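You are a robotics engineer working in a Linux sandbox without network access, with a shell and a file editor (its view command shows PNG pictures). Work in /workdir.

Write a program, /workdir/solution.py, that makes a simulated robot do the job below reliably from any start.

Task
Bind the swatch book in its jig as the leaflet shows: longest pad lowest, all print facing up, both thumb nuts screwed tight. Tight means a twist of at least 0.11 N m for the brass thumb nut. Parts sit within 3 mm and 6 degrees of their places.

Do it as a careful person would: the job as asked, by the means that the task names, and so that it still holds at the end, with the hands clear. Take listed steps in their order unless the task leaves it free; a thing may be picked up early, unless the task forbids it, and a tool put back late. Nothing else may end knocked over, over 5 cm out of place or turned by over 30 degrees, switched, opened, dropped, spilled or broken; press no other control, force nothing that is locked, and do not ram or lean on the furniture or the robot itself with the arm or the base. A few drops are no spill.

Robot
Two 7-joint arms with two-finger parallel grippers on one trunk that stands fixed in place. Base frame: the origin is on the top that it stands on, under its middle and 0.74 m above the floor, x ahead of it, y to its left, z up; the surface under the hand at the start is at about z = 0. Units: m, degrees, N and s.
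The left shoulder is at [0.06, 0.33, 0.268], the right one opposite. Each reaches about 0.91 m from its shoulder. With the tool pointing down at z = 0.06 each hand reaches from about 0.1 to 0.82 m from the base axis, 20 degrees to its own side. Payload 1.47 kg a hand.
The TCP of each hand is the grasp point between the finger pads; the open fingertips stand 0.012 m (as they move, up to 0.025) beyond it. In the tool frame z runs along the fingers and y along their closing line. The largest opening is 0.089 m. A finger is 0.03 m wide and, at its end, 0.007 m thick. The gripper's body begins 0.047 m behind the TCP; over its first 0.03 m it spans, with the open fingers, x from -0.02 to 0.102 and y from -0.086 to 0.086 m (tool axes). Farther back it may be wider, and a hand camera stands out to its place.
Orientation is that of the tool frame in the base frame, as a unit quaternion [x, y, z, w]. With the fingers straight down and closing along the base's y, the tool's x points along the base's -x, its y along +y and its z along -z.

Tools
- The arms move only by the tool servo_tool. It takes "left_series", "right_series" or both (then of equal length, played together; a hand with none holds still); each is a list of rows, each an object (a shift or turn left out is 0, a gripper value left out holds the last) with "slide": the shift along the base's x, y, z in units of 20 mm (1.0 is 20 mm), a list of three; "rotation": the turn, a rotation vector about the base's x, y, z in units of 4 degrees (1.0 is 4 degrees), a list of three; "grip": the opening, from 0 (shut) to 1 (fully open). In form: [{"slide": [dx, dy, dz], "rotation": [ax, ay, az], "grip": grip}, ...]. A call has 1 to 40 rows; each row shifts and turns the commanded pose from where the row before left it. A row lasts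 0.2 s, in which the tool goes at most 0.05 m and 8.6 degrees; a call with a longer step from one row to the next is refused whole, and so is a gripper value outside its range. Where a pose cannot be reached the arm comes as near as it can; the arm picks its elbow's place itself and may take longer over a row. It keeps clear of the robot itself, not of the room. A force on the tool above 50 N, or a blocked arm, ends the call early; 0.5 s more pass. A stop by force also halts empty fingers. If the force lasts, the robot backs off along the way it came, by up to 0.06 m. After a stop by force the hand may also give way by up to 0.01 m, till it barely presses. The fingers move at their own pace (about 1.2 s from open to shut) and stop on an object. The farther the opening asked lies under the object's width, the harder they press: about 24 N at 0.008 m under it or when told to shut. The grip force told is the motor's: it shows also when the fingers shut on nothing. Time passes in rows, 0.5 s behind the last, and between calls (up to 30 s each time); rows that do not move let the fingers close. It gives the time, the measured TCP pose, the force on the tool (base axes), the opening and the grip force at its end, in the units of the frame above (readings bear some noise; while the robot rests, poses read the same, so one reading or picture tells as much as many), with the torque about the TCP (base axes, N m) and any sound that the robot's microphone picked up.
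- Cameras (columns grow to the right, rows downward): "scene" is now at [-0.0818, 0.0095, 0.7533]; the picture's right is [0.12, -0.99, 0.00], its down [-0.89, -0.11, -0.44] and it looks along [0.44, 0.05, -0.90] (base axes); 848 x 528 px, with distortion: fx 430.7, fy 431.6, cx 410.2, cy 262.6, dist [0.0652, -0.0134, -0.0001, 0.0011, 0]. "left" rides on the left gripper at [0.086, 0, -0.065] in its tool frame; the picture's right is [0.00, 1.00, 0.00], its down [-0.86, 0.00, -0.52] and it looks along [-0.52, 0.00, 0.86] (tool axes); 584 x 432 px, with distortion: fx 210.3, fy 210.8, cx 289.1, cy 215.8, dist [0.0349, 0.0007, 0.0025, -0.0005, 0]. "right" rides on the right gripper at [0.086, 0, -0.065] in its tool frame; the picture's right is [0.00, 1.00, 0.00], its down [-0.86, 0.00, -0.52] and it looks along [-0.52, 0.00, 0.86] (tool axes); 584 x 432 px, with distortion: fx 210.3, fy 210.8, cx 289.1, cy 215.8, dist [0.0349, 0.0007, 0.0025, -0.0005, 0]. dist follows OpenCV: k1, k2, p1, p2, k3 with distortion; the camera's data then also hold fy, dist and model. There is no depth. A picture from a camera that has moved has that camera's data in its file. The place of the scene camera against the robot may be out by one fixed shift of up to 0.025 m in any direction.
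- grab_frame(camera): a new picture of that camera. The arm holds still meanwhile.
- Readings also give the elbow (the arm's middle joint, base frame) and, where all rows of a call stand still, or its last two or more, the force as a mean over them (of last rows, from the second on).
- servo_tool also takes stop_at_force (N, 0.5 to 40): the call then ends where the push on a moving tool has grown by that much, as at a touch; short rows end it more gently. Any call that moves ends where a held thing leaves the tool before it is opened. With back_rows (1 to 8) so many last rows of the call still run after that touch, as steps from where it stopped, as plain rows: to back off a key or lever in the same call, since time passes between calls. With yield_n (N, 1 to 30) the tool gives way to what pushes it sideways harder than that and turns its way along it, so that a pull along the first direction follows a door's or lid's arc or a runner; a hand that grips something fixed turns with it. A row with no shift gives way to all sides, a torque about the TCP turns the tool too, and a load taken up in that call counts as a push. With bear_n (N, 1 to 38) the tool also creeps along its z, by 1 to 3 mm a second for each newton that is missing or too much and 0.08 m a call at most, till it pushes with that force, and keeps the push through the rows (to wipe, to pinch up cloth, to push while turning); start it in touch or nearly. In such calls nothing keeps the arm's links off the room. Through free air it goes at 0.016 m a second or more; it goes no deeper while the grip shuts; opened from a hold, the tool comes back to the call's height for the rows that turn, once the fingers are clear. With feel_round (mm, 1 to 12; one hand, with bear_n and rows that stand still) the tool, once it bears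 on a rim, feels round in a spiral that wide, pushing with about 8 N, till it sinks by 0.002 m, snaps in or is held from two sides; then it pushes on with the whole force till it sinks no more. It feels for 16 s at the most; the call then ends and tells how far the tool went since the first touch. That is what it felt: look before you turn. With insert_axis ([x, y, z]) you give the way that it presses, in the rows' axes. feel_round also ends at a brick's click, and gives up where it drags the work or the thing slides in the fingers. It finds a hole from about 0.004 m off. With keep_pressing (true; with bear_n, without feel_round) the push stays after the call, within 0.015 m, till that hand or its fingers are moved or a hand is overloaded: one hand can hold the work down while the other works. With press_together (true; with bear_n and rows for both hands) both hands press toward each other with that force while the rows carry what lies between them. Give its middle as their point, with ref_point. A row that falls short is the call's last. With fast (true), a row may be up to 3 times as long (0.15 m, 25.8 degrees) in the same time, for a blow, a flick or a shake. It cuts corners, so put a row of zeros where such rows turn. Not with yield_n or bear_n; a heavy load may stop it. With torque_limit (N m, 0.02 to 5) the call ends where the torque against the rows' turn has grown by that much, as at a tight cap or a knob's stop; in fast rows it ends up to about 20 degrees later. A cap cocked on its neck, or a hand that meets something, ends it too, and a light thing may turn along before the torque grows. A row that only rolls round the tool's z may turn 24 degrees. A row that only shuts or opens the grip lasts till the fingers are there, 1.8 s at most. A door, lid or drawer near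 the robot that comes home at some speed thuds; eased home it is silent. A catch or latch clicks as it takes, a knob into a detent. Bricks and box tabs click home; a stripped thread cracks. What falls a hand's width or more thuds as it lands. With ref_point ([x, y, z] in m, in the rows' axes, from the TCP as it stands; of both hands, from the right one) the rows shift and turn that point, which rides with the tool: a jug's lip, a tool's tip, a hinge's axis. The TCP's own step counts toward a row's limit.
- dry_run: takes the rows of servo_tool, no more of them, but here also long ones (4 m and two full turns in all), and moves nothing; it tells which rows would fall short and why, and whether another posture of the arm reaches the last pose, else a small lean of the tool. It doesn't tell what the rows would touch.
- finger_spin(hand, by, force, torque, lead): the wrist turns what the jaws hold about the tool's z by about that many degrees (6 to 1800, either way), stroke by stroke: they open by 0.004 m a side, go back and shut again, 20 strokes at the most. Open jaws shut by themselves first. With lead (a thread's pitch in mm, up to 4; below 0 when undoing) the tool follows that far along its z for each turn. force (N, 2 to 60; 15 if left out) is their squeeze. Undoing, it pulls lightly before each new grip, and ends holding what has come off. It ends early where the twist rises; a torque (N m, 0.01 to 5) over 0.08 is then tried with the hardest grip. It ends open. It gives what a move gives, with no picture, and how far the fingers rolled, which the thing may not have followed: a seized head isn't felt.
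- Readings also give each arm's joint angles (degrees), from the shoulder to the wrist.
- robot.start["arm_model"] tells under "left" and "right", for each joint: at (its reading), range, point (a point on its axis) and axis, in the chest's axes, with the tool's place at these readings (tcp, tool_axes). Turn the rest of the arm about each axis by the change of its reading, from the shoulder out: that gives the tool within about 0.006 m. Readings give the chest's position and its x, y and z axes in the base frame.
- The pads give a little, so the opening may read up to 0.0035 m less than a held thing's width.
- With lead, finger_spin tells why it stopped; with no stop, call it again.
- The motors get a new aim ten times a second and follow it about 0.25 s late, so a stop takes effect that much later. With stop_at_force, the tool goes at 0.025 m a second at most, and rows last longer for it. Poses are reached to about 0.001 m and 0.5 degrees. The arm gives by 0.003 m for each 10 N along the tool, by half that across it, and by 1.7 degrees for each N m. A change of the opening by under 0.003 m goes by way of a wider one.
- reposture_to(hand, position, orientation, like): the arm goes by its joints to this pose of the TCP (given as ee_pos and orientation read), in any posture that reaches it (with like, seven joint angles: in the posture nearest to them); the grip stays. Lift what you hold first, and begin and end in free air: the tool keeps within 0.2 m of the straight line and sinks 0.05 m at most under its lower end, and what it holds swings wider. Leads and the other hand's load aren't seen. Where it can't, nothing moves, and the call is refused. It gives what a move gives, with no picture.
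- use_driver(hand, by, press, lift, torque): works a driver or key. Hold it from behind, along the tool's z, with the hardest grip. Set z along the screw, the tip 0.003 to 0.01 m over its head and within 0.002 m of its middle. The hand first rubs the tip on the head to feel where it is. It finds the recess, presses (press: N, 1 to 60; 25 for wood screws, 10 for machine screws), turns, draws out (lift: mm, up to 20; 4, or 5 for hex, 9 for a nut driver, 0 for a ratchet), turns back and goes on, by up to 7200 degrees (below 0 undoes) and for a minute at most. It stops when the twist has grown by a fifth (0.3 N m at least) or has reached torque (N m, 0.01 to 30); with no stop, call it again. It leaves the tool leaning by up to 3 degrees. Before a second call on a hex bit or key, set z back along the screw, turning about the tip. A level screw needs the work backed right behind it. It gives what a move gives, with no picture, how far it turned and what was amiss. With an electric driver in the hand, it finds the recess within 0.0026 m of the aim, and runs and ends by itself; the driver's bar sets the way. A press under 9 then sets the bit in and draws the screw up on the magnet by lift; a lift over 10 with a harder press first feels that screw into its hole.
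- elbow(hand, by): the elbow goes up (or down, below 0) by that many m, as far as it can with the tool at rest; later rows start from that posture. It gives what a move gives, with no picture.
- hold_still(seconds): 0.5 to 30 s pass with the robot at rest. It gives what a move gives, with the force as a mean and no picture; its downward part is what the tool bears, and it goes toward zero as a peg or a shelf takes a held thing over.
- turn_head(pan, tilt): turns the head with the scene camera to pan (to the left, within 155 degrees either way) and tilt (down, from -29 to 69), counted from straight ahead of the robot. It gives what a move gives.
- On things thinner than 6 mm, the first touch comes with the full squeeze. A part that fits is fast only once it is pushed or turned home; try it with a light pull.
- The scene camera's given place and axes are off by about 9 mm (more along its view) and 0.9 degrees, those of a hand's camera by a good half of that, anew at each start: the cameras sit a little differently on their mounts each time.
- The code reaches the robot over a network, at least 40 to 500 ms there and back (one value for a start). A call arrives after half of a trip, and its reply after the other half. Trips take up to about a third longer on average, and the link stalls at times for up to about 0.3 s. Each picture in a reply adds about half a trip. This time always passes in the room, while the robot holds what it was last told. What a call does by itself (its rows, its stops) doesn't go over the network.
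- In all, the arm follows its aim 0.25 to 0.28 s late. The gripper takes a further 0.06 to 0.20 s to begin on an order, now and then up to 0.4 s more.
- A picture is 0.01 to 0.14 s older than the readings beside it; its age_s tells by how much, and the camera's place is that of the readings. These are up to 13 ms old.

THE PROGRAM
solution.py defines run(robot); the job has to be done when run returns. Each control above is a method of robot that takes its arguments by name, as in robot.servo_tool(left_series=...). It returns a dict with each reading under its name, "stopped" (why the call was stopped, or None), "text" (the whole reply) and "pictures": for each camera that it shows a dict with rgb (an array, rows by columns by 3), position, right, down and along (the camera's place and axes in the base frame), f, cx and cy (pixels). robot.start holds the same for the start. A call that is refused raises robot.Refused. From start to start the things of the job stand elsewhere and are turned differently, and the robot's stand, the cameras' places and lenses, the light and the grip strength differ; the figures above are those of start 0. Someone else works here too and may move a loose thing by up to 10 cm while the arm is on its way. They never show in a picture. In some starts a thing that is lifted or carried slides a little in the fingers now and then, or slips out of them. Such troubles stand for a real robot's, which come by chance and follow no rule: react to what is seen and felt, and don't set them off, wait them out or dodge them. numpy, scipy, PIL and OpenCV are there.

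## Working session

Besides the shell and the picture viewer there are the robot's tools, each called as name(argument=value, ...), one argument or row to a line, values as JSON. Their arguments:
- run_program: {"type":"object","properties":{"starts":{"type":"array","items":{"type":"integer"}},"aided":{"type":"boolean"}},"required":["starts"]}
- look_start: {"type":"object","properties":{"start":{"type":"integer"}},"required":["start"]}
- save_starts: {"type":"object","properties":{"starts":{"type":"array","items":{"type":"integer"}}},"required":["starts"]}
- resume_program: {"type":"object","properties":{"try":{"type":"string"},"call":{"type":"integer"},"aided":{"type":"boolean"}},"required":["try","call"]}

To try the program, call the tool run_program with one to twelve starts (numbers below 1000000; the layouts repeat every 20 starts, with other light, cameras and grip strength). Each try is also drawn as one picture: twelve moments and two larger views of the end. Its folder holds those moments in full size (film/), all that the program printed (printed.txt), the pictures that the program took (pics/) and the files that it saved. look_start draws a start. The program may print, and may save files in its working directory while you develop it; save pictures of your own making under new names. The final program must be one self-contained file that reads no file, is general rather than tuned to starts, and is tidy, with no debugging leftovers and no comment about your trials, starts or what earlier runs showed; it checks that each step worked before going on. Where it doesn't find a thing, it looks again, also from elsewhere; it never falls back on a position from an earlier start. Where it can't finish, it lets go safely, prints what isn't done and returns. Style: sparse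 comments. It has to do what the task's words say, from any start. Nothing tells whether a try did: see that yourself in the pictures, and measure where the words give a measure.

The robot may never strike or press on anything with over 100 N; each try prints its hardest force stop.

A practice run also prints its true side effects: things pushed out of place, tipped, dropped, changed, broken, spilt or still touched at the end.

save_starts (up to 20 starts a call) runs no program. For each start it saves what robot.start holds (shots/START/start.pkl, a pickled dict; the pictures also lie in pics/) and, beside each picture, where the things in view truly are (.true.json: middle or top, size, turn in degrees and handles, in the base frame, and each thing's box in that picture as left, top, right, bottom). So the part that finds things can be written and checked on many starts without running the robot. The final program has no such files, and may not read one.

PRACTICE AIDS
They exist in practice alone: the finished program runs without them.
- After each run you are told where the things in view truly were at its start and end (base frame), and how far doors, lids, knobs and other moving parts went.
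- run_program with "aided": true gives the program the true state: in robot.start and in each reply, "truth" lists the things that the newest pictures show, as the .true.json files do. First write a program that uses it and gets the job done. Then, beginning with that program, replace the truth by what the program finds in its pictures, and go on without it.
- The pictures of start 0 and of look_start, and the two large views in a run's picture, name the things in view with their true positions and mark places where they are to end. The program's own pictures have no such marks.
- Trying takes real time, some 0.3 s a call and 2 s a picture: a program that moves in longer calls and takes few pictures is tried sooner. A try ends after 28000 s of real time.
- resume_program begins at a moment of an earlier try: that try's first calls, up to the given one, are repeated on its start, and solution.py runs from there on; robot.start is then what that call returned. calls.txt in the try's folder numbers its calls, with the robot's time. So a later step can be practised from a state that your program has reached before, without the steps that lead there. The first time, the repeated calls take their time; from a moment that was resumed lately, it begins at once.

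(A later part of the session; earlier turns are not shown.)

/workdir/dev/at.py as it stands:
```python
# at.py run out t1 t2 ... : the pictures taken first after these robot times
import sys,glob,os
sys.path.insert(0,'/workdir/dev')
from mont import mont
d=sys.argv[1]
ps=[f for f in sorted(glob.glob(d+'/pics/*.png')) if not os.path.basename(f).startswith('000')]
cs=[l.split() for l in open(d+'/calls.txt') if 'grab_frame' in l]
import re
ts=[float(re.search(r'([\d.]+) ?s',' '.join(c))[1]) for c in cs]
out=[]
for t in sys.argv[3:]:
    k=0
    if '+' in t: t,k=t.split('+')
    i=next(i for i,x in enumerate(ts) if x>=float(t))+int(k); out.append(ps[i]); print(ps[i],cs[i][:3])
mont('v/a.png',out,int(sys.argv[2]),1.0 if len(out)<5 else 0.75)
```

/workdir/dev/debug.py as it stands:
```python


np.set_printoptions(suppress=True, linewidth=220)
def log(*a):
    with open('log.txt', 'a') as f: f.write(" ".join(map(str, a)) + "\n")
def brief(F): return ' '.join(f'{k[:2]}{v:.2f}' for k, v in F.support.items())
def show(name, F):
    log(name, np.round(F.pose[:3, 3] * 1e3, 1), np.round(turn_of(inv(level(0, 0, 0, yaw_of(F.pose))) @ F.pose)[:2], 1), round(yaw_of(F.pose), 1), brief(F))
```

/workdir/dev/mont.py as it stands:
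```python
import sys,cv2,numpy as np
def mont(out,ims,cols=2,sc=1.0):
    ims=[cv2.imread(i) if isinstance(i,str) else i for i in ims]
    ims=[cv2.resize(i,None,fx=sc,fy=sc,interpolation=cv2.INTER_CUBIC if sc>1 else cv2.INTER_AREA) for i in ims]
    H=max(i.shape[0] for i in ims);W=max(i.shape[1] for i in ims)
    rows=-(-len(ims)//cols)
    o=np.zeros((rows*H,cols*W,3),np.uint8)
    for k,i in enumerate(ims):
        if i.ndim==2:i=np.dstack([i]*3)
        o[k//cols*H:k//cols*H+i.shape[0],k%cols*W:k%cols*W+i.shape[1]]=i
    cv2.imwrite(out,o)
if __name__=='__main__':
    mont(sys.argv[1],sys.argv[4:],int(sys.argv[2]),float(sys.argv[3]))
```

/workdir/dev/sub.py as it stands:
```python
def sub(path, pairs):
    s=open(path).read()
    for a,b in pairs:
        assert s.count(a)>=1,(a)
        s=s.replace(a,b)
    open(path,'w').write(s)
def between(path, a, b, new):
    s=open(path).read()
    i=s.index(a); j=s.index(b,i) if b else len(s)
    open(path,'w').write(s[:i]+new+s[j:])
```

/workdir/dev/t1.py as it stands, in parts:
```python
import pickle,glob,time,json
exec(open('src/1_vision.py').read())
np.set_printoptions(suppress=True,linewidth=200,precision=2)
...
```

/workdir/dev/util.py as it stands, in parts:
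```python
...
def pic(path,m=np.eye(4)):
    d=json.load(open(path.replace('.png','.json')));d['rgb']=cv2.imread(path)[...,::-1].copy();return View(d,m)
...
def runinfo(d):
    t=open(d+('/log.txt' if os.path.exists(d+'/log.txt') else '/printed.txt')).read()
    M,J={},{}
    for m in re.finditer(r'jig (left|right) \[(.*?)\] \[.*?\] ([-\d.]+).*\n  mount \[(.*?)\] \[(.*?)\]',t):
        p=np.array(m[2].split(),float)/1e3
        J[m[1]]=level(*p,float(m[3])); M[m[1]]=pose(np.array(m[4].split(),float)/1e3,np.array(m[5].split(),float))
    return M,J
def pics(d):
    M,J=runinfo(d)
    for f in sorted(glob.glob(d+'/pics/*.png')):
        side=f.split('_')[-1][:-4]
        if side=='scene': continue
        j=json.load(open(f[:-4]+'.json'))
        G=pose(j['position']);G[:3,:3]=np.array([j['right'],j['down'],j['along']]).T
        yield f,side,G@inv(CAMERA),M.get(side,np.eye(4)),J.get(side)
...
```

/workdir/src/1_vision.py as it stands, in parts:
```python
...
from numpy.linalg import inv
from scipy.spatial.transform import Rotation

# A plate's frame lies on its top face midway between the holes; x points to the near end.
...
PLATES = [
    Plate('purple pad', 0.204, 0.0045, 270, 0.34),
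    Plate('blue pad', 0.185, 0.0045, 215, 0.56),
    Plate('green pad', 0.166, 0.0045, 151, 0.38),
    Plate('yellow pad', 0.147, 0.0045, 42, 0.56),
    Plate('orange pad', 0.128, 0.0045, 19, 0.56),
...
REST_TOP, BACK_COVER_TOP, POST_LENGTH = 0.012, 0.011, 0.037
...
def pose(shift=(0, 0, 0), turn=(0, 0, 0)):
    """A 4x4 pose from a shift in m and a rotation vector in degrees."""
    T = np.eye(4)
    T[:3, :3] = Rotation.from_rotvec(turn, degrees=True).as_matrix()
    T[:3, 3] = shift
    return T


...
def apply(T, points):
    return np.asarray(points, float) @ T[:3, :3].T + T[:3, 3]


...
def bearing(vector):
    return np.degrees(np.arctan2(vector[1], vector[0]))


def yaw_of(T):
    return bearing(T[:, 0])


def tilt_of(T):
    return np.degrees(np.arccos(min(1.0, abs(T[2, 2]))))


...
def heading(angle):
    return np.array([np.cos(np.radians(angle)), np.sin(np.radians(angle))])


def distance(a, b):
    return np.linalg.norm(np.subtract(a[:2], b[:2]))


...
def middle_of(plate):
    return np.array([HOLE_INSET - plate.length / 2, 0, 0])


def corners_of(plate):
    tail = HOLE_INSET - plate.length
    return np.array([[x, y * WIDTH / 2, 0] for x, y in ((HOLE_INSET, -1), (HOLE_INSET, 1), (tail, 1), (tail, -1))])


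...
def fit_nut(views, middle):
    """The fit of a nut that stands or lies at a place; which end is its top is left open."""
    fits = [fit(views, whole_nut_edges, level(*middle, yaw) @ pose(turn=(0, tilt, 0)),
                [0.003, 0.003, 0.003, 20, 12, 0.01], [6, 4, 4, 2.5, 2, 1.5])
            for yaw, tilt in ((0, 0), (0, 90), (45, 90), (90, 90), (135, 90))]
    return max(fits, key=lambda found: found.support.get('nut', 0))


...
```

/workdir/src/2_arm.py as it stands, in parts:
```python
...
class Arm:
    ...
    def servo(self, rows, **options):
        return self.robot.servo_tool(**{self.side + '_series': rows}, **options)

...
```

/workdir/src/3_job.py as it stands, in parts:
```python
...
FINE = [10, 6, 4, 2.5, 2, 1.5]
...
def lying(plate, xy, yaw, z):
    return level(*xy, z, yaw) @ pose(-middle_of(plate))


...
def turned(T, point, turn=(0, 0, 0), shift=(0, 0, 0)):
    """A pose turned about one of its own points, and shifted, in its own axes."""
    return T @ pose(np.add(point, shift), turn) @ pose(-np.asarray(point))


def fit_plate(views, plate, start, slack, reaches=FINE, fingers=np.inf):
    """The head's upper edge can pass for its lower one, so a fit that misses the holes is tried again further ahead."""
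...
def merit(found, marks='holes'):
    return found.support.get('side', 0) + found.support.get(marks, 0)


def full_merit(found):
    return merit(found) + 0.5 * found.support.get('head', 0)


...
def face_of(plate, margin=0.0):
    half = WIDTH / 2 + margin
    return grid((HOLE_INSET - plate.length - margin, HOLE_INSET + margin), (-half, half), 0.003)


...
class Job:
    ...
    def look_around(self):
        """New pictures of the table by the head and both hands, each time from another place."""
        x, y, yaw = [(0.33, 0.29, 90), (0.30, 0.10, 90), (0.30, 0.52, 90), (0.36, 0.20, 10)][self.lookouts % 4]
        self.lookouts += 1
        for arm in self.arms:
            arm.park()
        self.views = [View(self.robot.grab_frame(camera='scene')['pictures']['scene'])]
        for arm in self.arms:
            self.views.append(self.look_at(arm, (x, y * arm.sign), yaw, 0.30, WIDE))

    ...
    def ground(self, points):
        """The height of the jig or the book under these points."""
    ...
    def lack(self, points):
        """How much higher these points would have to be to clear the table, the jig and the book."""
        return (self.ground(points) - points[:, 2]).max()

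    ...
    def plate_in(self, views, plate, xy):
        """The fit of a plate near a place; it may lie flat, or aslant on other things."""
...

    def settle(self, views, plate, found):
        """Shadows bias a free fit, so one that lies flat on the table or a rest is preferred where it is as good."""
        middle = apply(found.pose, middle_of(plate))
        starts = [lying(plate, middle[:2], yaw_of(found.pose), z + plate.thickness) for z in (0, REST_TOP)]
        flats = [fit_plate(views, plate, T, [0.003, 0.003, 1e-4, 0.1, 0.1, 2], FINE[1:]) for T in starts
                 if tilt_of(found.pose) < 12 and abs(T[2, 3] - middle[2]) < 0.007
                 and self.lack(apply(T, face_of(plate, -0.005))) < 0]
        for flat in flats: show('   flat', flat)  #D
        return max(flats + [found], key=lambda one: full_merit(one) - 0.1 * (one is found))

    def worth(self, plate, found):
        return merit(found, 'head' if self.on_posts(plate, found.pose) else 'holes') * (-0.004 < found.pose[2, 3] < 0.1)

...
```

```bash
cd /workdir; sed -n '/^orange pad lap/,$p' /tmp/l34.txt | cut -c1-125 | head -120
```

```text
orange pad lap 0 0.76 [0.288 0.055] 68
 hover1 [293.6 111.5 16.7] [-0.5 0.5] 68.2 he1.00 ho1.00 si1.00
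 low [293.5 111.7 16.5] [0. 0.] 68.2 he1.00 ho1.00 si1.00
 grip [-1.2 2. -0.5] 0.0581 [0.7 0.8 1. ]
SETBACK the orange pad slipped out of the fingers
orange pad lap 0 1 [ 0.31 -0.185] 89
 hover1 [ 309.7 -123. 56.6] [ -1.2 -11.8] 87.7 he0.50 ho0.82 si0.98
 hover2 [ 309.8 -123. 57.2] [ -0.4 -11.4] 87.7 he0.64 ho0.96 si0.99
 low [ 309.8 -123.2 57. ] [ -0.1 -10. ] 87.3 he0.17 ho0.78 si0.98
 grip [ 1. 0.7 -2.6] 0.054 [-1. -0.6 4.8]
SETBACK the orange pad was not gripped
orange pad lap 0 1 [ 0.308 -0.17 ] 88
 hover1 [ 313.4 -122.4 56.8] [ 0.4 -11.2] 87.5 he0.78 ho1.00 si1.00
 hover2 [ 313.4 -122.3 57. ] [ 0. -10.9] 87.5 he0.81 ho0.96 si0.96
 low [ 313.6 -122.3 57.1] [ 0.5 -11.5] 87.5 he1.00 ho0.97 si0.97
 grip [ 0.8 0.8 -0.9] 0.058 [ 0.4 -0.4 0.3]
 seat [-0.6 -1. 1.1] [-0. 0.6 -0.2] he0.89 ho0.85 si1.00
pink pad lap 0 0.69 [ 0.158 -0.492] 63
 hover1 [ 170.6 -465.5 16.9] [0.4 0.2] 61.9 he0.94 ho1.00 si0.97
 low [ 170.8 -465.9 16.5] [0. 0.] 61.8 he0.50 ho1.00 si0.98
 grip [-0.7 0.7 -0.4] 0.0581 [-0.3 0.2 1.1]
 seat [-0.7 0.2 1. ] [0.3 0.7 0.1] he1.00 ho0.62 si1.00
front cover lap 0 0.68 [ 0.467 -0.256] 89
 hover1 [ 470.6 -231.2 14.1] [ 0.7 -0.1] 88.9 he0.28 ho0.90 si0.85 ta1.00
 low [ 470.9 -231.3 15. ] [ 0. -0.] 89.1 he0.39 ho0.82 si0.83 ta1.00
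 grip [1.5 0.6 0.7] 0.0578 [ 0.2 0.4 -1.2]
 seat [-0.9 0.2 -0.3] [ 0. -0.5 0.1] he1.00 ho0.35 si0.98 ta1.00
 pressed to -0.5 [-0.6 0.3 0.6]
 seat [-0.2 0.2 0.6] [-0.2 -0.3 0.2] he1.00 ho0.35 si1.00 ta1.00
thumb nut lap 0 0.62 [ 0.454 -0.17 ] 0
 nut? [ 456. -172. 11.] [ 456.2 -172.5 9.6] 75 1 nu0.75
 hole [1.29, 1.5]
 nut grasp right 120 0 0.0 [ 0. 0. -1.]
SETBACK the thumb nut slipped out of the fingers
 nut gap [ 0. -0.12 4.38] nu0.14
thumb nut lap 0 1 [ 0.328 -0.154] 90
 nut? [ 380. -156. 10.] [ 376.5 -155.3 9.2] 40 82 nu0.44
 nut? [ 293. -251. 40.] [ 291.6 -250.2 40.3] 142 89 nu0.29
thumb nut lap 0 0.62 [ 0.454 -0.17 ] 0
 SHORT right [ 0.454 -0.17 0.13 ] [ 0.0045 0.0004 -0.0035] [20.5, 0.8, 1.2, 133.9, 0.2, 45.4, -68.5]
 nut? [ 381. -156. 10.] [ 376.5 -156. 7.2] 126 84 nu0.38
thumb nut lap 0 0.6 [ 0.387 -0.153] 0
 nut? [ 380. -156. 10.] [ 375.9 -156.8 6.8] 44 88 nu0.36
thumb nut lap 0 0.57 [ 0.481 -0.201] 0
 nut? [ 381. -156. 10.] [ 379. -157.8 8.9] -7 87 nu0.39
thumb nut lap 1 0.68 [ 0.402 -0.182] 0
 nut? [ 380. -156. 11.] [ 376.1 -157. 12.9] 159 18 nu0.46
thumb nut lap 1 0.37 [ 0.352 -0.3 ] 0
thumb nut lap 1 0.28 [ 0.632 -0.302] 0
thumb nut lap 1 0.23 [ 0.592 -0.279] 0
 nut? [ 375. -156. 6.] [ 374.6 -157.1 5.8] 122 87 nu0.47
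thumb nut lap 2 0.66 [ 0.402 -0.182] 0
 nut? [ 380. -156. 10.] [ 376.2 -158.4 9.4] 143 73 nu0.46
 nut? [ 324. -260. 32.] [ 323.8 -258.4 31. ] 1 87 nu0.48
thumb nut lap 2 0.37 [ 0.352 -0.3 ] 0
thumb nut lap 2 0.28 [ 0.632 -0.302] 0
thumb nut lap 3 0.69 [ 0.402 -0.182] 0
 nut? [ 380. -156. 11.] [ 379.6 -157.9 10.2] -15 87 nu0.38
thumb nut lap 3 0.53 [ 0.315 -0.265] 0
 SHORT right [ 0.315 -0.265 0.13 ] [ 0.0009 0.0043 -0.0006] [28.6, -35.5, -14.8, 164.7, -11.0, 50.2, -66.5]
 nut? [ 380. -156. 10.] [ 379.6 -157.9 9.9] -12 80 nu0.43
thumb nut lap 3 0.52 [ 0.352 -0.299] 0
thumb nut lap 3 0.37 [ 0.565 -0.424] 0
thumb nut lap 4 0.79 [ 0.381 -0.156] 0
 nut? [ 381. -156. 10.] [ 379.2 -155.4 12.1] 88 86 nu0.33
thumb nut lap 4 0.42 [ 0.352 -0.299] 0
thumb nut lap 4 0.33 [ 0.587 -0.258] 0
 nut? [ 377. -157. 9.] [ 374.1 -157.2 10.3] -3 87 nu0.89
 hole [1.79, 2.53]
 nut grasp right -3 0 -7.0 [ 1. -0. 0.1]
 set down [ 0.449 -0.204 0.028] 87 60 0.22
 put [-0.1 -0.4 1. ] [-15.7, 25.0, 7.6, 136.1, 72.2, 60.8, -157.6]
thumb nut lap 0 1 [ 0.45 -0.188] 0
 nut? [ 453. -169. 11.] [ 453.8 -169.1 8.8] 138 1 nu0.87
 hole [1.28, 1.51]
 nut grasp right 120 0 0.0 [ 0. 0. -1.]
 post [0.18 0.2 ] po1.00
 nut depth [-0.56 0.34 -2.26] [-0.2 -0.7 1.9]
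 nut depth [-0.56 0.34 -2.26] [-0.2 -0.7 1.9]
 right 921.4 [ 0.3288 -0.1401 0.0712] [-0.2 0. 0.7] ['stopped: the twist at the wrist rose to the torque asked for']
thumb nut lap 0 0.79 [ 0.381 -0.156] 0
 nut? [ 373. -156. 10.] [ 372.5 -156.4 8.8] -2 89 nu0.86
 hole [0.81, 0.94]
 nut grasp right -2 0 -7.0 [ 1. -0. 0.]
 set down [ 0.419 -0.173 0.029] 88 60 0.15
SETBACK the thumb nut slipped out of the fingers
thumb nut lap 0 1 [ 0.383 -0.156] 7
 nut? [ 371. -153. 11.] [ 371. -153. 9.1] 0 89 nu0.85
 hole [0.83, 0.95]
 nut grasp right 0 0 -7.0 [ 1. 0. -0.]
 set down [ 0.42 -0.168 0.029] 90 60 0.17
 put [ 1.3 -0.1 1.1] [-15.6, 22.8, 12.9, 140.8, 75.4, 58.0, -159.6]
thumb nut lap 0 1 [ 0.42 -0.153] 0
 nut? [ 420. -156. 9.] [ 420.5 -155.7 8.4] 63 2 nu0.99
 hole [0.4, 0.09]
 nut grasp right -90 0 -7.0 [0. 0. 1.]
 set down [ 0.42 -0.222 0.029] 90 60 0.22
SETBACK the thumb nut slipped out of the fingers
thumb nut lap 0 1 [ 0.421 -0.183] -29
 nut? [ 402. -190. 11.] [ 402.9 -190.7 8.6] 53 81 nu0.86
 hole [1.15, 2.3]
 nut grasp right 53 0 -7.0 [1. 0. 0.1]
 set down [ 0.448 -0.188 0.027] 83 60 0.21
 put [-0.4 0.3 -0.7] [-32.0, 26.4, 27.0, 139.3, 74.9, 50.7, -157.5]
thumb nut lap 0 1 [ 0.45 -0.174] 0
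 nut? [ 448. -175. 11.] [ 448.7 -175.8 8.4] 159 2 nu0.80
 hole [1.29, 1.51]
 nut grasp right 120 0 0.0 [ 0. 0. -1.]
 post [-0.58 0.6 ] po1.00
 nut depth [-1.01 -0.18 -2.69] [-0.5 0. 0.9]
 nut depth [-1.01 -0.18 -2.69] [-0.5 0. 0.9]
 right 1250.4 [ 0.2902 -0.1397 0.0703] [ 0.3 -1. 0.5] ['stopped: the twist at the wrist rose to the torque asked for']
 right 1271.4 [ 0.2909 -0.1391 0.071 ] [-0.2 -0.3 0.6] ['stopped: the twist at the wrist rose to the torque asked for']
 right 1289.1 [ 0.3292 -0.139 0.0698] [0. 0.7 0.4] ['stopped: the twist at the wrist rose to the torque asked for']
```

```bash
cd /workdir; grep -n "stopped in row\|push front\|dragged\|front cover lap" runs/041_start32/log.txt | sed -n '/front cover lap/,$p' | cut -c1-80 | head -12; awk '$2>395 && $2<470' runs/041_start32/calls.txt | tr '\n' ';' | sed 's/servo_tool/s/g; s/grab_frame/GRAB/g; s/dry_run/d/g; s/ s / /g' | cut -c1-1500; echo; awk '$2>440 && $2<500' runs/041_start34/calls.txt | tr '\n' ';' | sed 's/servo_tool/s/g; s/grab_frame/GRAB/g; s/dry_run/d/g; s/ s / /g' | cut -c1-1000; grep -n "right [0-9]*\.[0-9] " runs/041_start34/log.txt | cut -c1-70 | tail -12
```

```text
138:front cover lap 0 0.51 [ 0.46  -0.061] 87
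144:    right 357.2 [0.3135 0.0288 0.0983] [ 0.1 -0.4 -0.1] ['stopped in row 14 
146:front cover lap 0 1 [0.313 0.029] 90
150:  push front cover [0.316 0.027 0.039] [0.06  0.001]
151:  dragged 0 [ 0.061  0.    -0.001] [ 0.   0.1 -0.3]
152:front cover lap 0 1 [0.416 0.028] 90
156:  push front cover [ 0.363 -0.037  0.012] [-0.001  0.14 ]
157:  dragged 0 [0.    0.139 0.   ] [1.2 0.7 0.5]
158:front cover lap 0 1 [0.361 0.168] 90
166:front cover lap 0 0.51 [ 0.46  -0.061] 87
174:front cover lap 0 0.38 [ 0.315 -0.128] 180
182:front cover lap 0 0.32 [ 0.56  -0.214] 112
274 395.3 s;275 398.1 s;276 406.7 s;277 409.0 s;278 410.2 s;279 413.6 s;280 413.7 GRAB;281 419.8 s;282 419.8 GRAB;283 425.0 s;284 425.1 GRAB;285 430.3 s;286 430.4 GRAB;287 434.9 s;288 434.9 GRAB;289 440.6 s;290 440.7 GRAB;291 445.1 s;292 445.1 GRAB;293 450.0 s;294 453.1 reposture_to;295 455.6 reposture_to;296 458.0 s;297 458.0 GRAB;298 461.8 s;299 464.3 reposture_to;300 467.8 reposture_to;301 469.8 s;302 469.8 GRAB;

247 443.7 s;248 445.4 s;249 446.8 s;250 447.3 GRAB;251 449.3 s;252 452.5 s;253 454.8 s;254 456.5 s;255 458.3 s;256 460.4 s;257 460.9 GRAB;258 463.2 s;259 465.2 reposture_to;260 467.8 s;261 468.3 GRAB;262 470.7 s;263 471.1 GRAB;264 472.6 d;265 474.8 s;266 478.4 s;267 478.9 GRAB;268 480.9 s;269 481.4 GRAB;270 483.5 s;271 484.0 GRAB;272 486.0 s;273 486.5 d;274 490.2 s;275 490.6 GRAB;276 492.6 s;277 494.5 s;278 494.9 GRAB;279 496.7 s;280 497.2 GRAB;281 499.2 s;282 499.6 GRAB;
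68:    right 258.4 [ 0.3109 -0.1987  0.0599] [ 0.1  0.3 -0.1] ['stoppe
70:    right 260.1 [ 0.3116 -0.1985  0.0594] [-1.4 -0.2  2. ] ['stoppe
72:    right 264.5 [ 0.3113 -0.1984  0.0589] [-1.8 -0.2  4. ] ['stoppe
124:    right 426.2 [ 0.309  -0.1683  0.065 ] [ 0.6 -0.6  0.9] ['stopp
131:    right 443.7 [ 0.3085 -0.1615  0.065 ] [-0.6  0.3  0.6] ['stopp
142:    right 490.2 [ 0.3274 -0.1538  0.0987] [ 0.3 -0.7 -0.2] ['stopp
194:    right 921.4 [ 0.3288 -0.1401  0.0712] [-0.2  0.   0.7] ['stopp
201:    right 953.5 [ 0.3827 -0.1561  0.099 ] [0.3 0.3 0.4] ['stopped 
214:    right 1023.8 [ 0.4206 -0.1835  0.0641] [-0.3 -0.4 -0.1] ['stop
234:    right 1250.4 [ 0.2902 -0.1397  0.0703] [ 0.3 -1.   0.5] ['stop
236:    right 1271.4 [ 0.2909 -0.1391  0.071 ] [-0.2 -0.3  0.6] ['stop
238:    right 1289.1 [ 0.3292 -0.139   0.0698] [0.  0.7 0.4] ['stopped
```

```bash
cd /workdir; python3 dev/at.py runs/041_start32 2 419.8 425 430.3 434.9; cp v/a.png v/b.png; python3 dev/at.py runs/041_start34 2 497 499.5 499.5+1 499.5+2
```

```text
runs/041_start32/pics/320_left.png ['282', '419.8', 's']
runs/041_start32/pics/322_left.png ['284', '425.1', 's']
runs/041_start32/pics/325_left.png ['286', '430.4', 's']
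runs/041_start32/pics/327_left.png ['288', '434.9', 's']
runs/041_start34/pics/321_right.png ['280', '497.2', 's']
runs/041_start34/pics/323_right.png ['282', '499.6', 's']
runs/041_start34/pics/325_right.png ['284', '502.5', 's']
runs/041_start34/pics/327_right.png ['286', '506.1', 's']
```

View /workdir/v/b.png

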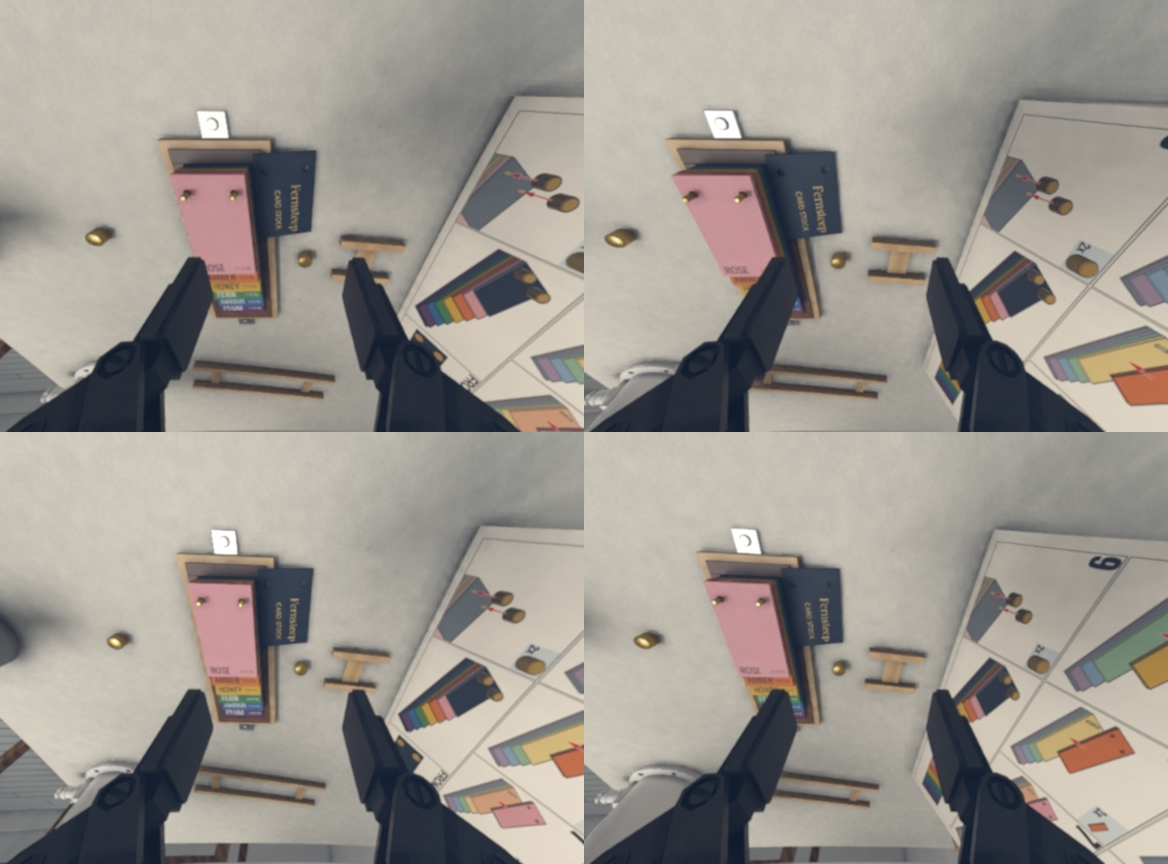

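View /workdir/v/a.png

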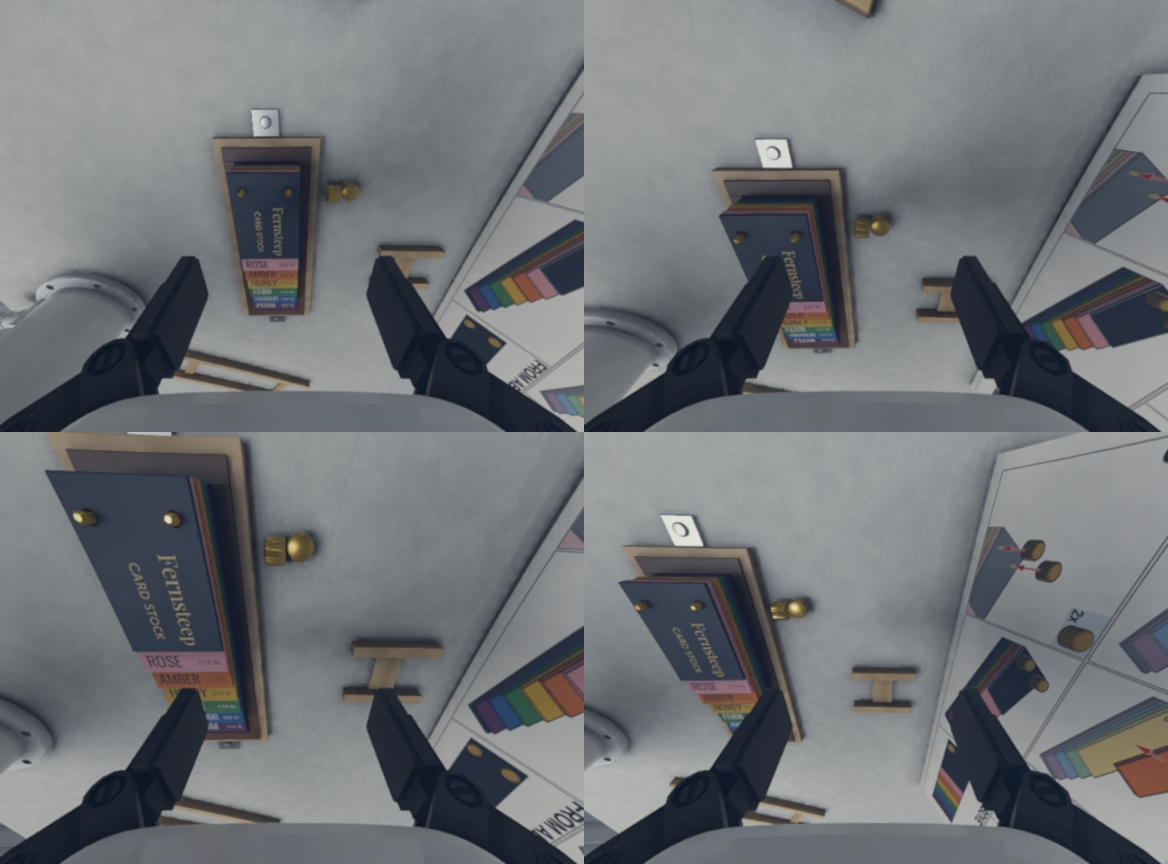

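```bash
cd /workdir; cat dev/util.py; ls dev; python3 -c "import scipy; print(scipy.__version__)"
```

```text
import json,sys,glob,os,time,pickle
sys.path.insert(0,'/workdir/dev')
from mont import mont
for _f in sorted(glob.glob('/workdir/src/*.py')): exec(open(_f).read())
exec(open("/workdir/dev/debug.py").read()); log=print
np.set_printoptions(suppress=True,linewidth=200,precision=2)
def pic(path,m=np.eye(4)):
    d=json.load(open(path.replace('.png','.json')));d['rgb']=cv2.imread(path)[...,::-1].copy();return View(d,m)
def drawfit(v,edges,T,sc=2,box=None):
    im=cv2.resize(v.rgb[...,::-1].copy(),None,fx=sc,fy=sc,interpolation=cv2.INTER_CUBIC)
    for e in edges:
        for p,q,f in zip(v.project(apply(T,e.points)),e.pixels,e.found):
            cv2.circle(im,tuple(np.round((p+.5)*sc-.5).astype(int).tolist()),0 if sc<4 else 1,(0,255,0),-1)
            if f: cv2.circle(im,tuple(np.round((q+.5)*sc-.5).astype(int).tolist()),0 if sc<4 else 1,(0,0,255),-1)
    if box is not None: im=im[box[1]*sc:box[3]*sc,box[0]*sc:box[2]*sc]
    return im
import re
def runinfo(d):
    t=open(d+('/log.txt' if os.path.exists(d+'/log.txt') else '/printed.txt')).read()
    M,J={},{}
    for m in re.finditer(r'jig (left|right) \[(.*?)\] \[.*?\] ([-\d.]+).*\n  mount \[(.*?)\] \[(.*?)\]',t):
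        p=np.array(m[2].split(),float)/1e3
        J[m[1]]=level(*p,float(m[3])); M[m[1]]=pose(np.array(m[4].split(),float)/1e3,np.array(m[5].split(),float))
    return M,J
def pics(d):
    M,J=runinfo(d)
    for f in sorted(glob.glob(d+'/pics/*.png')):
        side=f.split('_')[-1][:-4]
        if side=='scene': continue
        j=json.load(open(f[:-4]+'.json'))
        G=pose(j['position']);G[:3,:3]=np.array([j['right'],j['down'],j['along']]).T
        yield f,side,G@inv(CAMERA),M.get(side,np.eye(4)),J.get(side)
def callof(d,n):
    """call number of picture n"""
    ps=[int(os.path.basename(f)[:3]) for f in sorted(glob.glob(d+'/pics/*.png')) if not os.path.basename(f).startswith('000')]
    cs=[l.split() for l in open(d+'/calls.txt') if 'grab_frame' in l]
    return cs[ps.index(n)][:2]
at.py
ba0.py
base.py
caltest.py
cam.py
chaos.py
coverset.py
crops.py
debug.py
drags.py
drops.sh
e1.py
e2.py
e3.py
hard.txt
layouts.pkl
mkres.py
mont.py
n1.py
n2.py
n3.py
nutchaos.py
nuts.sh
rec.sh
res.py
restset.pkl
resttest.py
seattest.py
stats.py
sub.py
t1.py
t10.py
t11.py
t2.py
t3.py
t4.py
t5.py
t6.py
t7.py
t8.py
t9.py
t_trace.py
util.py
v1_debug.py
x1.py
x2.py
1.16.1
```

```bash
cd /workdir; ls runs/038_start23/pics | grep -c true; ls runs/036_start13/pics | grep -c true; cat dev/coverset.py | head -50; cat dev/hard.txt | head -30; nproc
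```

```text
0
0
exec(open('dev/util.py').read())
import pickle
C=PLATES[-1]
def truth(layout):
    out={}
    for f in glob.glob(f'shots/{layout}/pics/*.true.json'):
        d=json.load(open(f))
        for t in (d if isinstance(d,list) else d.get('things',d)): out.setdefault(t['name'],t)
    return out
items=[]
for d in sorted(glob.glob('runs/01[23]_*')):
    n=int(d.split('start')[1]); tr=truth(n%20)
    for P in PLATES:
        t=tr.get(P.name.replace(' pad',' card pad'))
        if not t: continue
        T0=lying(P,t['centre'][:2],t['yaw']+180,REST_TOP+P.thickness); k=0
        for f,s,T,M,J in pics(d):
            if int(os.path.basename(f)[:3])<47 or abs(T[2,2])<.99: continue
            if distance(T[:,3],t['centre'])<0.09 and abs(wrap(yaw_of(T)-yaw_of(T0)))<5 and 0.055<T[2,3]<0.18 and k<(6 if P==C else 2):
                v=pic(f,M); ss=[x for x in sight_plates(v,P,T0[2,3]) if distance(x.xy,t['centre'])<0.012]
                if ss: items.append((f,M,P,T0,ss[0],T)); k+=1
pickle.dump([(f,M,tuple(P),T0,tuple(s),T) for f,M,P,T0,s,T in items],open('dev/restset.pkl','wb')); print(len(items),sum(i[2]==C for i in items))
[(0, 'purple', 0.244, -0.213, -71.0), (0, 'green', 0.244, 0.421, -99.0), (0, 'pink', 0.159, -0.243, -71.0), (1, 'green', 0.192, 0.298, -99.0), (1, 'orange', 0.281, 0.285, -99.0), (1, 'pink', 0.206, -0.299, -100.0), (1, 'nut1', 0.192, 0.039, 143.0), (2, 'pink', 0.276, -0.313, -119.0), (2, 'nut1', 0.152, -0.099, 150.0), (2, 'nut2', 0.186, 0.012, -76.0), (3, 'green', 0.196, 0.31, -93.0), (3, 'orange', 0.286, 0.306, -93.0), (3, 'pink', 0.155, -0.181, -89.0), (4, 'green', 0.206, 0.367, -118.0), (4, 'orange', 0.285, 0.325, -118.0), (5, 'green', 0.198, 0.334, -78.0), (5, 'orange', 0.286, 0.352, -78.0), (6, 'green', 0.158, 0.136, -76.0), (6, 'pink', 0.227, -0.481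, -77.0), (6, 'nut1', 0.181, -0.217, -143.0), (7, 'purple', 0.273, -0.29, -107.0), (7, 'green', 0.237, 0.281, -113.0), (7, 'pink', 0.187, -0.264, -107.0), (8, 'green', 0.235, 0.292, -93.0), (8, 'pink', 0.226, -0.276, -117.0), (8, 'nut1', 0.172, -0.124, -32.0), (9, 'green', 0.099, 0.148, -110.0), (9, 'pink', 0.222, -0.434, -106.0), (9, 'nut1', 0.168, -0.167, -80.0), (10, 'nut1', 0.163, 0.086, 93.0), (11, 'pink', 0.27, -0.237, -77.0), (12, 'green', 0.264, 0.339, -109.0), (12, 'pink', 0.238, -0.331, -103.0), (12, 'nut1', 0.168, -0.007, 71.0), (13, 'purple', 0.245, -0.466, -83.0), (13, 'pink', 0.156, -0.478, -83.0), (14, 'pink', 0.153, -0.5, -118.0), (15, 'purple', 0.255, -0.207, -69.0), (15, 'green', 0.261, 0.364, -85.0), (15, 'pink', 0.171, -0.24, -69.0), (15, 'nut1', 0.18, 0.193, 109.0), (16, 'green', 0.22, 0.181, -78.0), (16, 'pink', 0.272, -0.394, -86.0), (16, 'nut1', 0.124, -0.008, -81.0), (17, 'purple', 0.285, -0.298, -97.0), (17, 'pink', 0.196, -0.287, -97.0), (17, 'nut1', 0.164, 0.162, 98.0), (18, 'purple', 0.254, -0.351, -88.0), (18, 'green', 0.189, 0.29, -86.0), (18, 'orange', 0.279, 0.297, -86.0), (18, 'pink', 0.164, -0.355, -88.0), (18, 'nut1', 0.189, -0.051, 110.0), (19, 'green', 0.274, 0.323, -108.0), (19, 'pink', 0.244, -0.393, -57.0)]2
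```

```bash
cd /workdir; python3 - <<'E'
import sys; sys.path.insert(0,'dev')
from sub import *
sub('src/1_vision.py', [
("from scipy.spatial.transform import Rotation\n","from scipy.optimize import linprog\nfrom scipy.spatial.transform import Rotation\n"),
])
between('src/3_job.py', "    def settle(self, views, plate, found):", "    def worth(self", '''    def leaning(self, plate, T, margin):
        """How a plate at that place would rest on the jig and the book, if its rim of that width does not bear."""
        middle, inner = middle_of(plate), face_of(plate, -margin)
        flat = lying(plate, apply(T, middle)[:2], yaw_of(T), plate.thickness)
        points = np.vstack([inner, corners_of(plate)]) - middle + [0, 0, 1]
        dx, dy, height = linprog([0, 0, 1], -points, -np.r_[self.ground(apply(flat, inner)), [0] * 4], bounds=(-1, 1)).x
        return turned(flat, middle, np.degrees(np.arctan([dy, -dx, 0])), (0, 0, height))

    def settle(self, views, plate, found):
        """Shadows bias a free fit, so one that rests on something is preferred where it is as good."""
        middle = apply(found.pose, middle_of(plate))
        starts = [lying(plate, middle[:2], yaw_of(found.pose), z + plate.thickness) for z in (0, REST_TOP)]
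        fits = [fit_plate(views, plate, T, [0.003, 0.003, 1e-4, 0.1, 0.1, 2], FINE[1:]) for T in starts
                if tilt_of(found.pose) < 12 and abs(T[2, 3] - middle[2]) < 0.007
                and self.lack(apply(T, face_of(plate, -0.005))) < 0]
        if merit(found) < 1.6 and self.ground(apply(found.pose, face_of(plate))).any():
            starts = [self.leaning(plate, found.pose, margin) for margin in (0.002, 0.008)]
            fits += [fit_plate(views, plate, T, [0.003, 0.003, 0.001, 2, 1, 2], FINE[1:]) for T in starts]
        for flat in fits: show('   flat', flat)  #D
        return max(fits + [found], key=lambda one: full_merit(one) - 0.1 * (one is found))

''')
E
cat > dev/t12.py <<'E'
exec(open('dev/util.py').read())
d='runs/041_start32'; M,J=runinfo(d)
job=Job.__new__(Job); job.jigs={'a':J['left']}; job.bound=PLATES[:6]; job.fastened=set()
ps=[(f,s,T,m) for f,s,T,m,_ in pics(d) if 318<=int(os.path.basename(f)[:3])<=345]
for a,b in zip(ps,ps[1:]):
    if a[1]==b[1] and 0.05<distance(a[2][:,3],b[2][:,3])<0.07:
        print(a[0],b[0]); t=time.time()
        vs=[pic(a[0],a[3]),pic(b[0],b[3])]
        F=job.plate_in(vs,PLATES[-1],np.array([0.368,0.045])); show('=>',F); print(round(time.time()-t,1))
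E
python3 dev/t12.py
```

```text
runs/041_start32/pics/320_left.png runs/041_start32/pics/322_left.png
  hover2 [368.   74.4  25.8] [11.3 -6.9] 90.0 he0.61 ho0.36 si0.55 ta0.83
   flat [369.8  69.5   8.8] [12.5 -0.4] 90.3 he0.72 ho0.89 si0.54 ta0.97
   flat [369.8  69.5   8.8] [12.5 -0.4] 90.3 he0.72 ho0.89 si0.54 ta0.97
=> [369.8  69.5   8.8] [12.5 -0.4] 90.3 he0.72 ho0.89 si0.54 ta0.97
3.6
runs/041_start32/pics/322_left.png runs/041_start32/pics/325_left.png
  hover2 [369.8  70.    8.6] [13.6 -0. ] 90.6 he0.72 ho0.61 si0.55 ta0.97
   flat [369.8  70.1   8.8] [13.8 -0.1] 90.5 he0.72 ho0.62 si0.53 ta0.97
   flat [369.8  70.1   8.8] [13.8 -0.1] 90.5 he0.72 ho0.62 si0.53 ta0.97
=> [369.8  70.1   8.8] [13.8 -0.1] 90.5 he0.72 ho0.62 si0.53 ta0.97
4.0
runs/041_start32/pics/325_left.png runs/041_start32/pics/327_left.png
  hover2 [367.8  72.5  22.1] [11.6 -5.9] 90.0 he0.53 ho0.31 si0.56 ta0.83
   flat [369.8  69.3   7.6] [14.2 -0.4] 90.4 he0.75 ho0.54 si0.68 ta0.94
   flat [369.8  69.3   7.6] [14.2 -0.4] 90.4 he0.75 ho0.54 si0.68 ta0.94
=> [369.8  69.3   7.6] [14.2 -0.4] 90.4 he0.75 ho0.54 si0.68 ta0.94
4.7
runs/041_start32/pics/327_left.png runs/041_start32/pics/329_left.png
  hover2 [369.6  68.8   6.9] [12.1 -0.1] 90.5 he0.69 ho0.69 si0.63 ta0.97
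   flat [369.8  69.1   7.9] [12.8 -0.3] 90.3 he0.69 ho0.70 si0.59 ta0.97
   flat [369.8  69.1   7.9] [12.8 -0.3] 90.3 he0.69 ho0.70 si0.59 ta0.97
=> [369.8  69.1   7.9] [12.8 -0.3] 90.3 he0.69 ho0.70 si0.59 ta0.97
6.5
runs/041_start32/pics/329_left.png runs/041_start32/pics/331_left.png
  hover2 [367.3  74.5  23.8] [11.3 -6. ] 90.4 he0.61 ho0.34 si0.57 ta0.86
   flat [369.5  69.9   9.9] [13.9 -0.9] 89.2 he0.56 ho0.85 si0.22 ta0.92
   flat [369.5  69.9   9.9] [13.9 -0.9] 89.2 he0.56 ho0.85 si0.22 ta0.92
=> [369.5  69.9   9.9] [13.9 -0.9] 89.2 he0.56 ho0.85 si0.22 ta0.92
3.4
runs/041_start32/pics/342_left.png runs/041_start32/pics/344_left.png
  hover2 [368.5  72.   25.3] [11.3 -8.3] 89.3 he0.72 ho0.38 si0.47 ta0.83
   flat [370.1  69.    8.1] [12.9 -0.5] 90.4 he0.72 ho0.54 si0.64 ta0.97
   flat [370.1  69.    8.1] [12.9 -0.5] 90.4 he0.72 ho0.54 si0.64 ta0.97
=> [370.1  69.    8.1] [12.9 -0.5] 90.4 he0.72 ho0.54 si0.64 ta0.97
4.0
```

```bash
cd /workdir; python3 - <<'E'
import sys; sys.path.insert(0,'dev')
from sub import *
sub('src/3_job.py', [
('''    return found.support.get('side', 0) + found.support.get(marks, 0)
''','''    side, head, tail = (found.support.get(group, 0) for group in ('side', 'head', 'tail'))
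    return max(side, (side + head + tail) / 3) + found.support.get(marks, 0)
'''),
])
E
grep -h "nut? " runs/0[2-4]*/log.txt | sed -E 's/[][]/ /g' | awk '{s=substr($NF,3); if (s+0<0.55) print $2,$3,$4,s}' | awk '$3<17' | sort | uniq -c | sort -k2n | head -60
cat > dev/t13.py <<'E'
exec(open('dev/util.py').read())
d='runs/041_start34'; M,J=runinfo(d)
vs=[pic(f'{d}/pics/{n}_right.png',M['right']) for n in (325,327)]
place=np.array([0.380,-0.156,0.010])
for a in range(0,360,45):
    t=time.time(); F=fit_nut(vs,place+[*(0.0075*heading(a)),0]); print(a,np.round(F.pose[:3,3]*1e3,1),round(bearing(F.pose[:,2])),round(tilt_of(F.pose)),brief(F),round(time.time()-t,2))
E
python3 dev/t13.py
```

```text
      1 196.3 183.3 -0. 0.50
      1 196.5 183.5 -0. 0.40
      1 196.5 183.5 -0. 0.50
      1 197.1 183.7 -0. 0.50
      1 197.3 183.7 -0. 0.50
      1 375. -156. 6. 0.47
      1 380. -156. 10. 0.36
      1 380. -156. 10. 0.43
      1 380. -156. 10. 0.44
      1 380. -156. 10. 0.46
      1 380. -156. 11. 0.38
      1 380. -156. 11. 0.46
      1 381. -156. 10. 0.33
      1 381. -156. 10. 0.38
      1 381. -156. 10. 0.39
      1 390. -155. 10. 0.34
      1 390. -155. 10. 0.42
      1 533.6 54.7 -0. 0.25
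      1 534.1 54.1 -0. 0.25
      1 590.9 174.7 0. 0
      1 591.2 114.8 -0. 0.43
      1 592. 143.7 -0. 0.54
      1 592.4 169.3 -0. 0.44
      1 592.6 160.1 -0. 0.41
      1 593.2 143. -0. 0.54
      1 704.5 183. 0. 0
0 [ 388.6 -154.7   14.6] 91 10 nu0.77 0.26
45 [ 388.5 -154.6   15.4] 99 9 nu0.77 0.23
90 [ 379.6 -148.1   10. ] 14 84 nu0.28 0.21
135 [ 374.4 -155.3   13.9] 84 84 nu0.50 0.22
180 [ 373.2 -157.3    9.4] -3 90 nu0.71 0.23
225 [ 373.  -157.4    9.2] -4 87 nu0.72 0.23
270 [ 379.6 -158.     8.8] 117 19 nu0.41 0.32
315 [ 387.8 -158.2   11.9] 72 86 nu0.39 0.3
```

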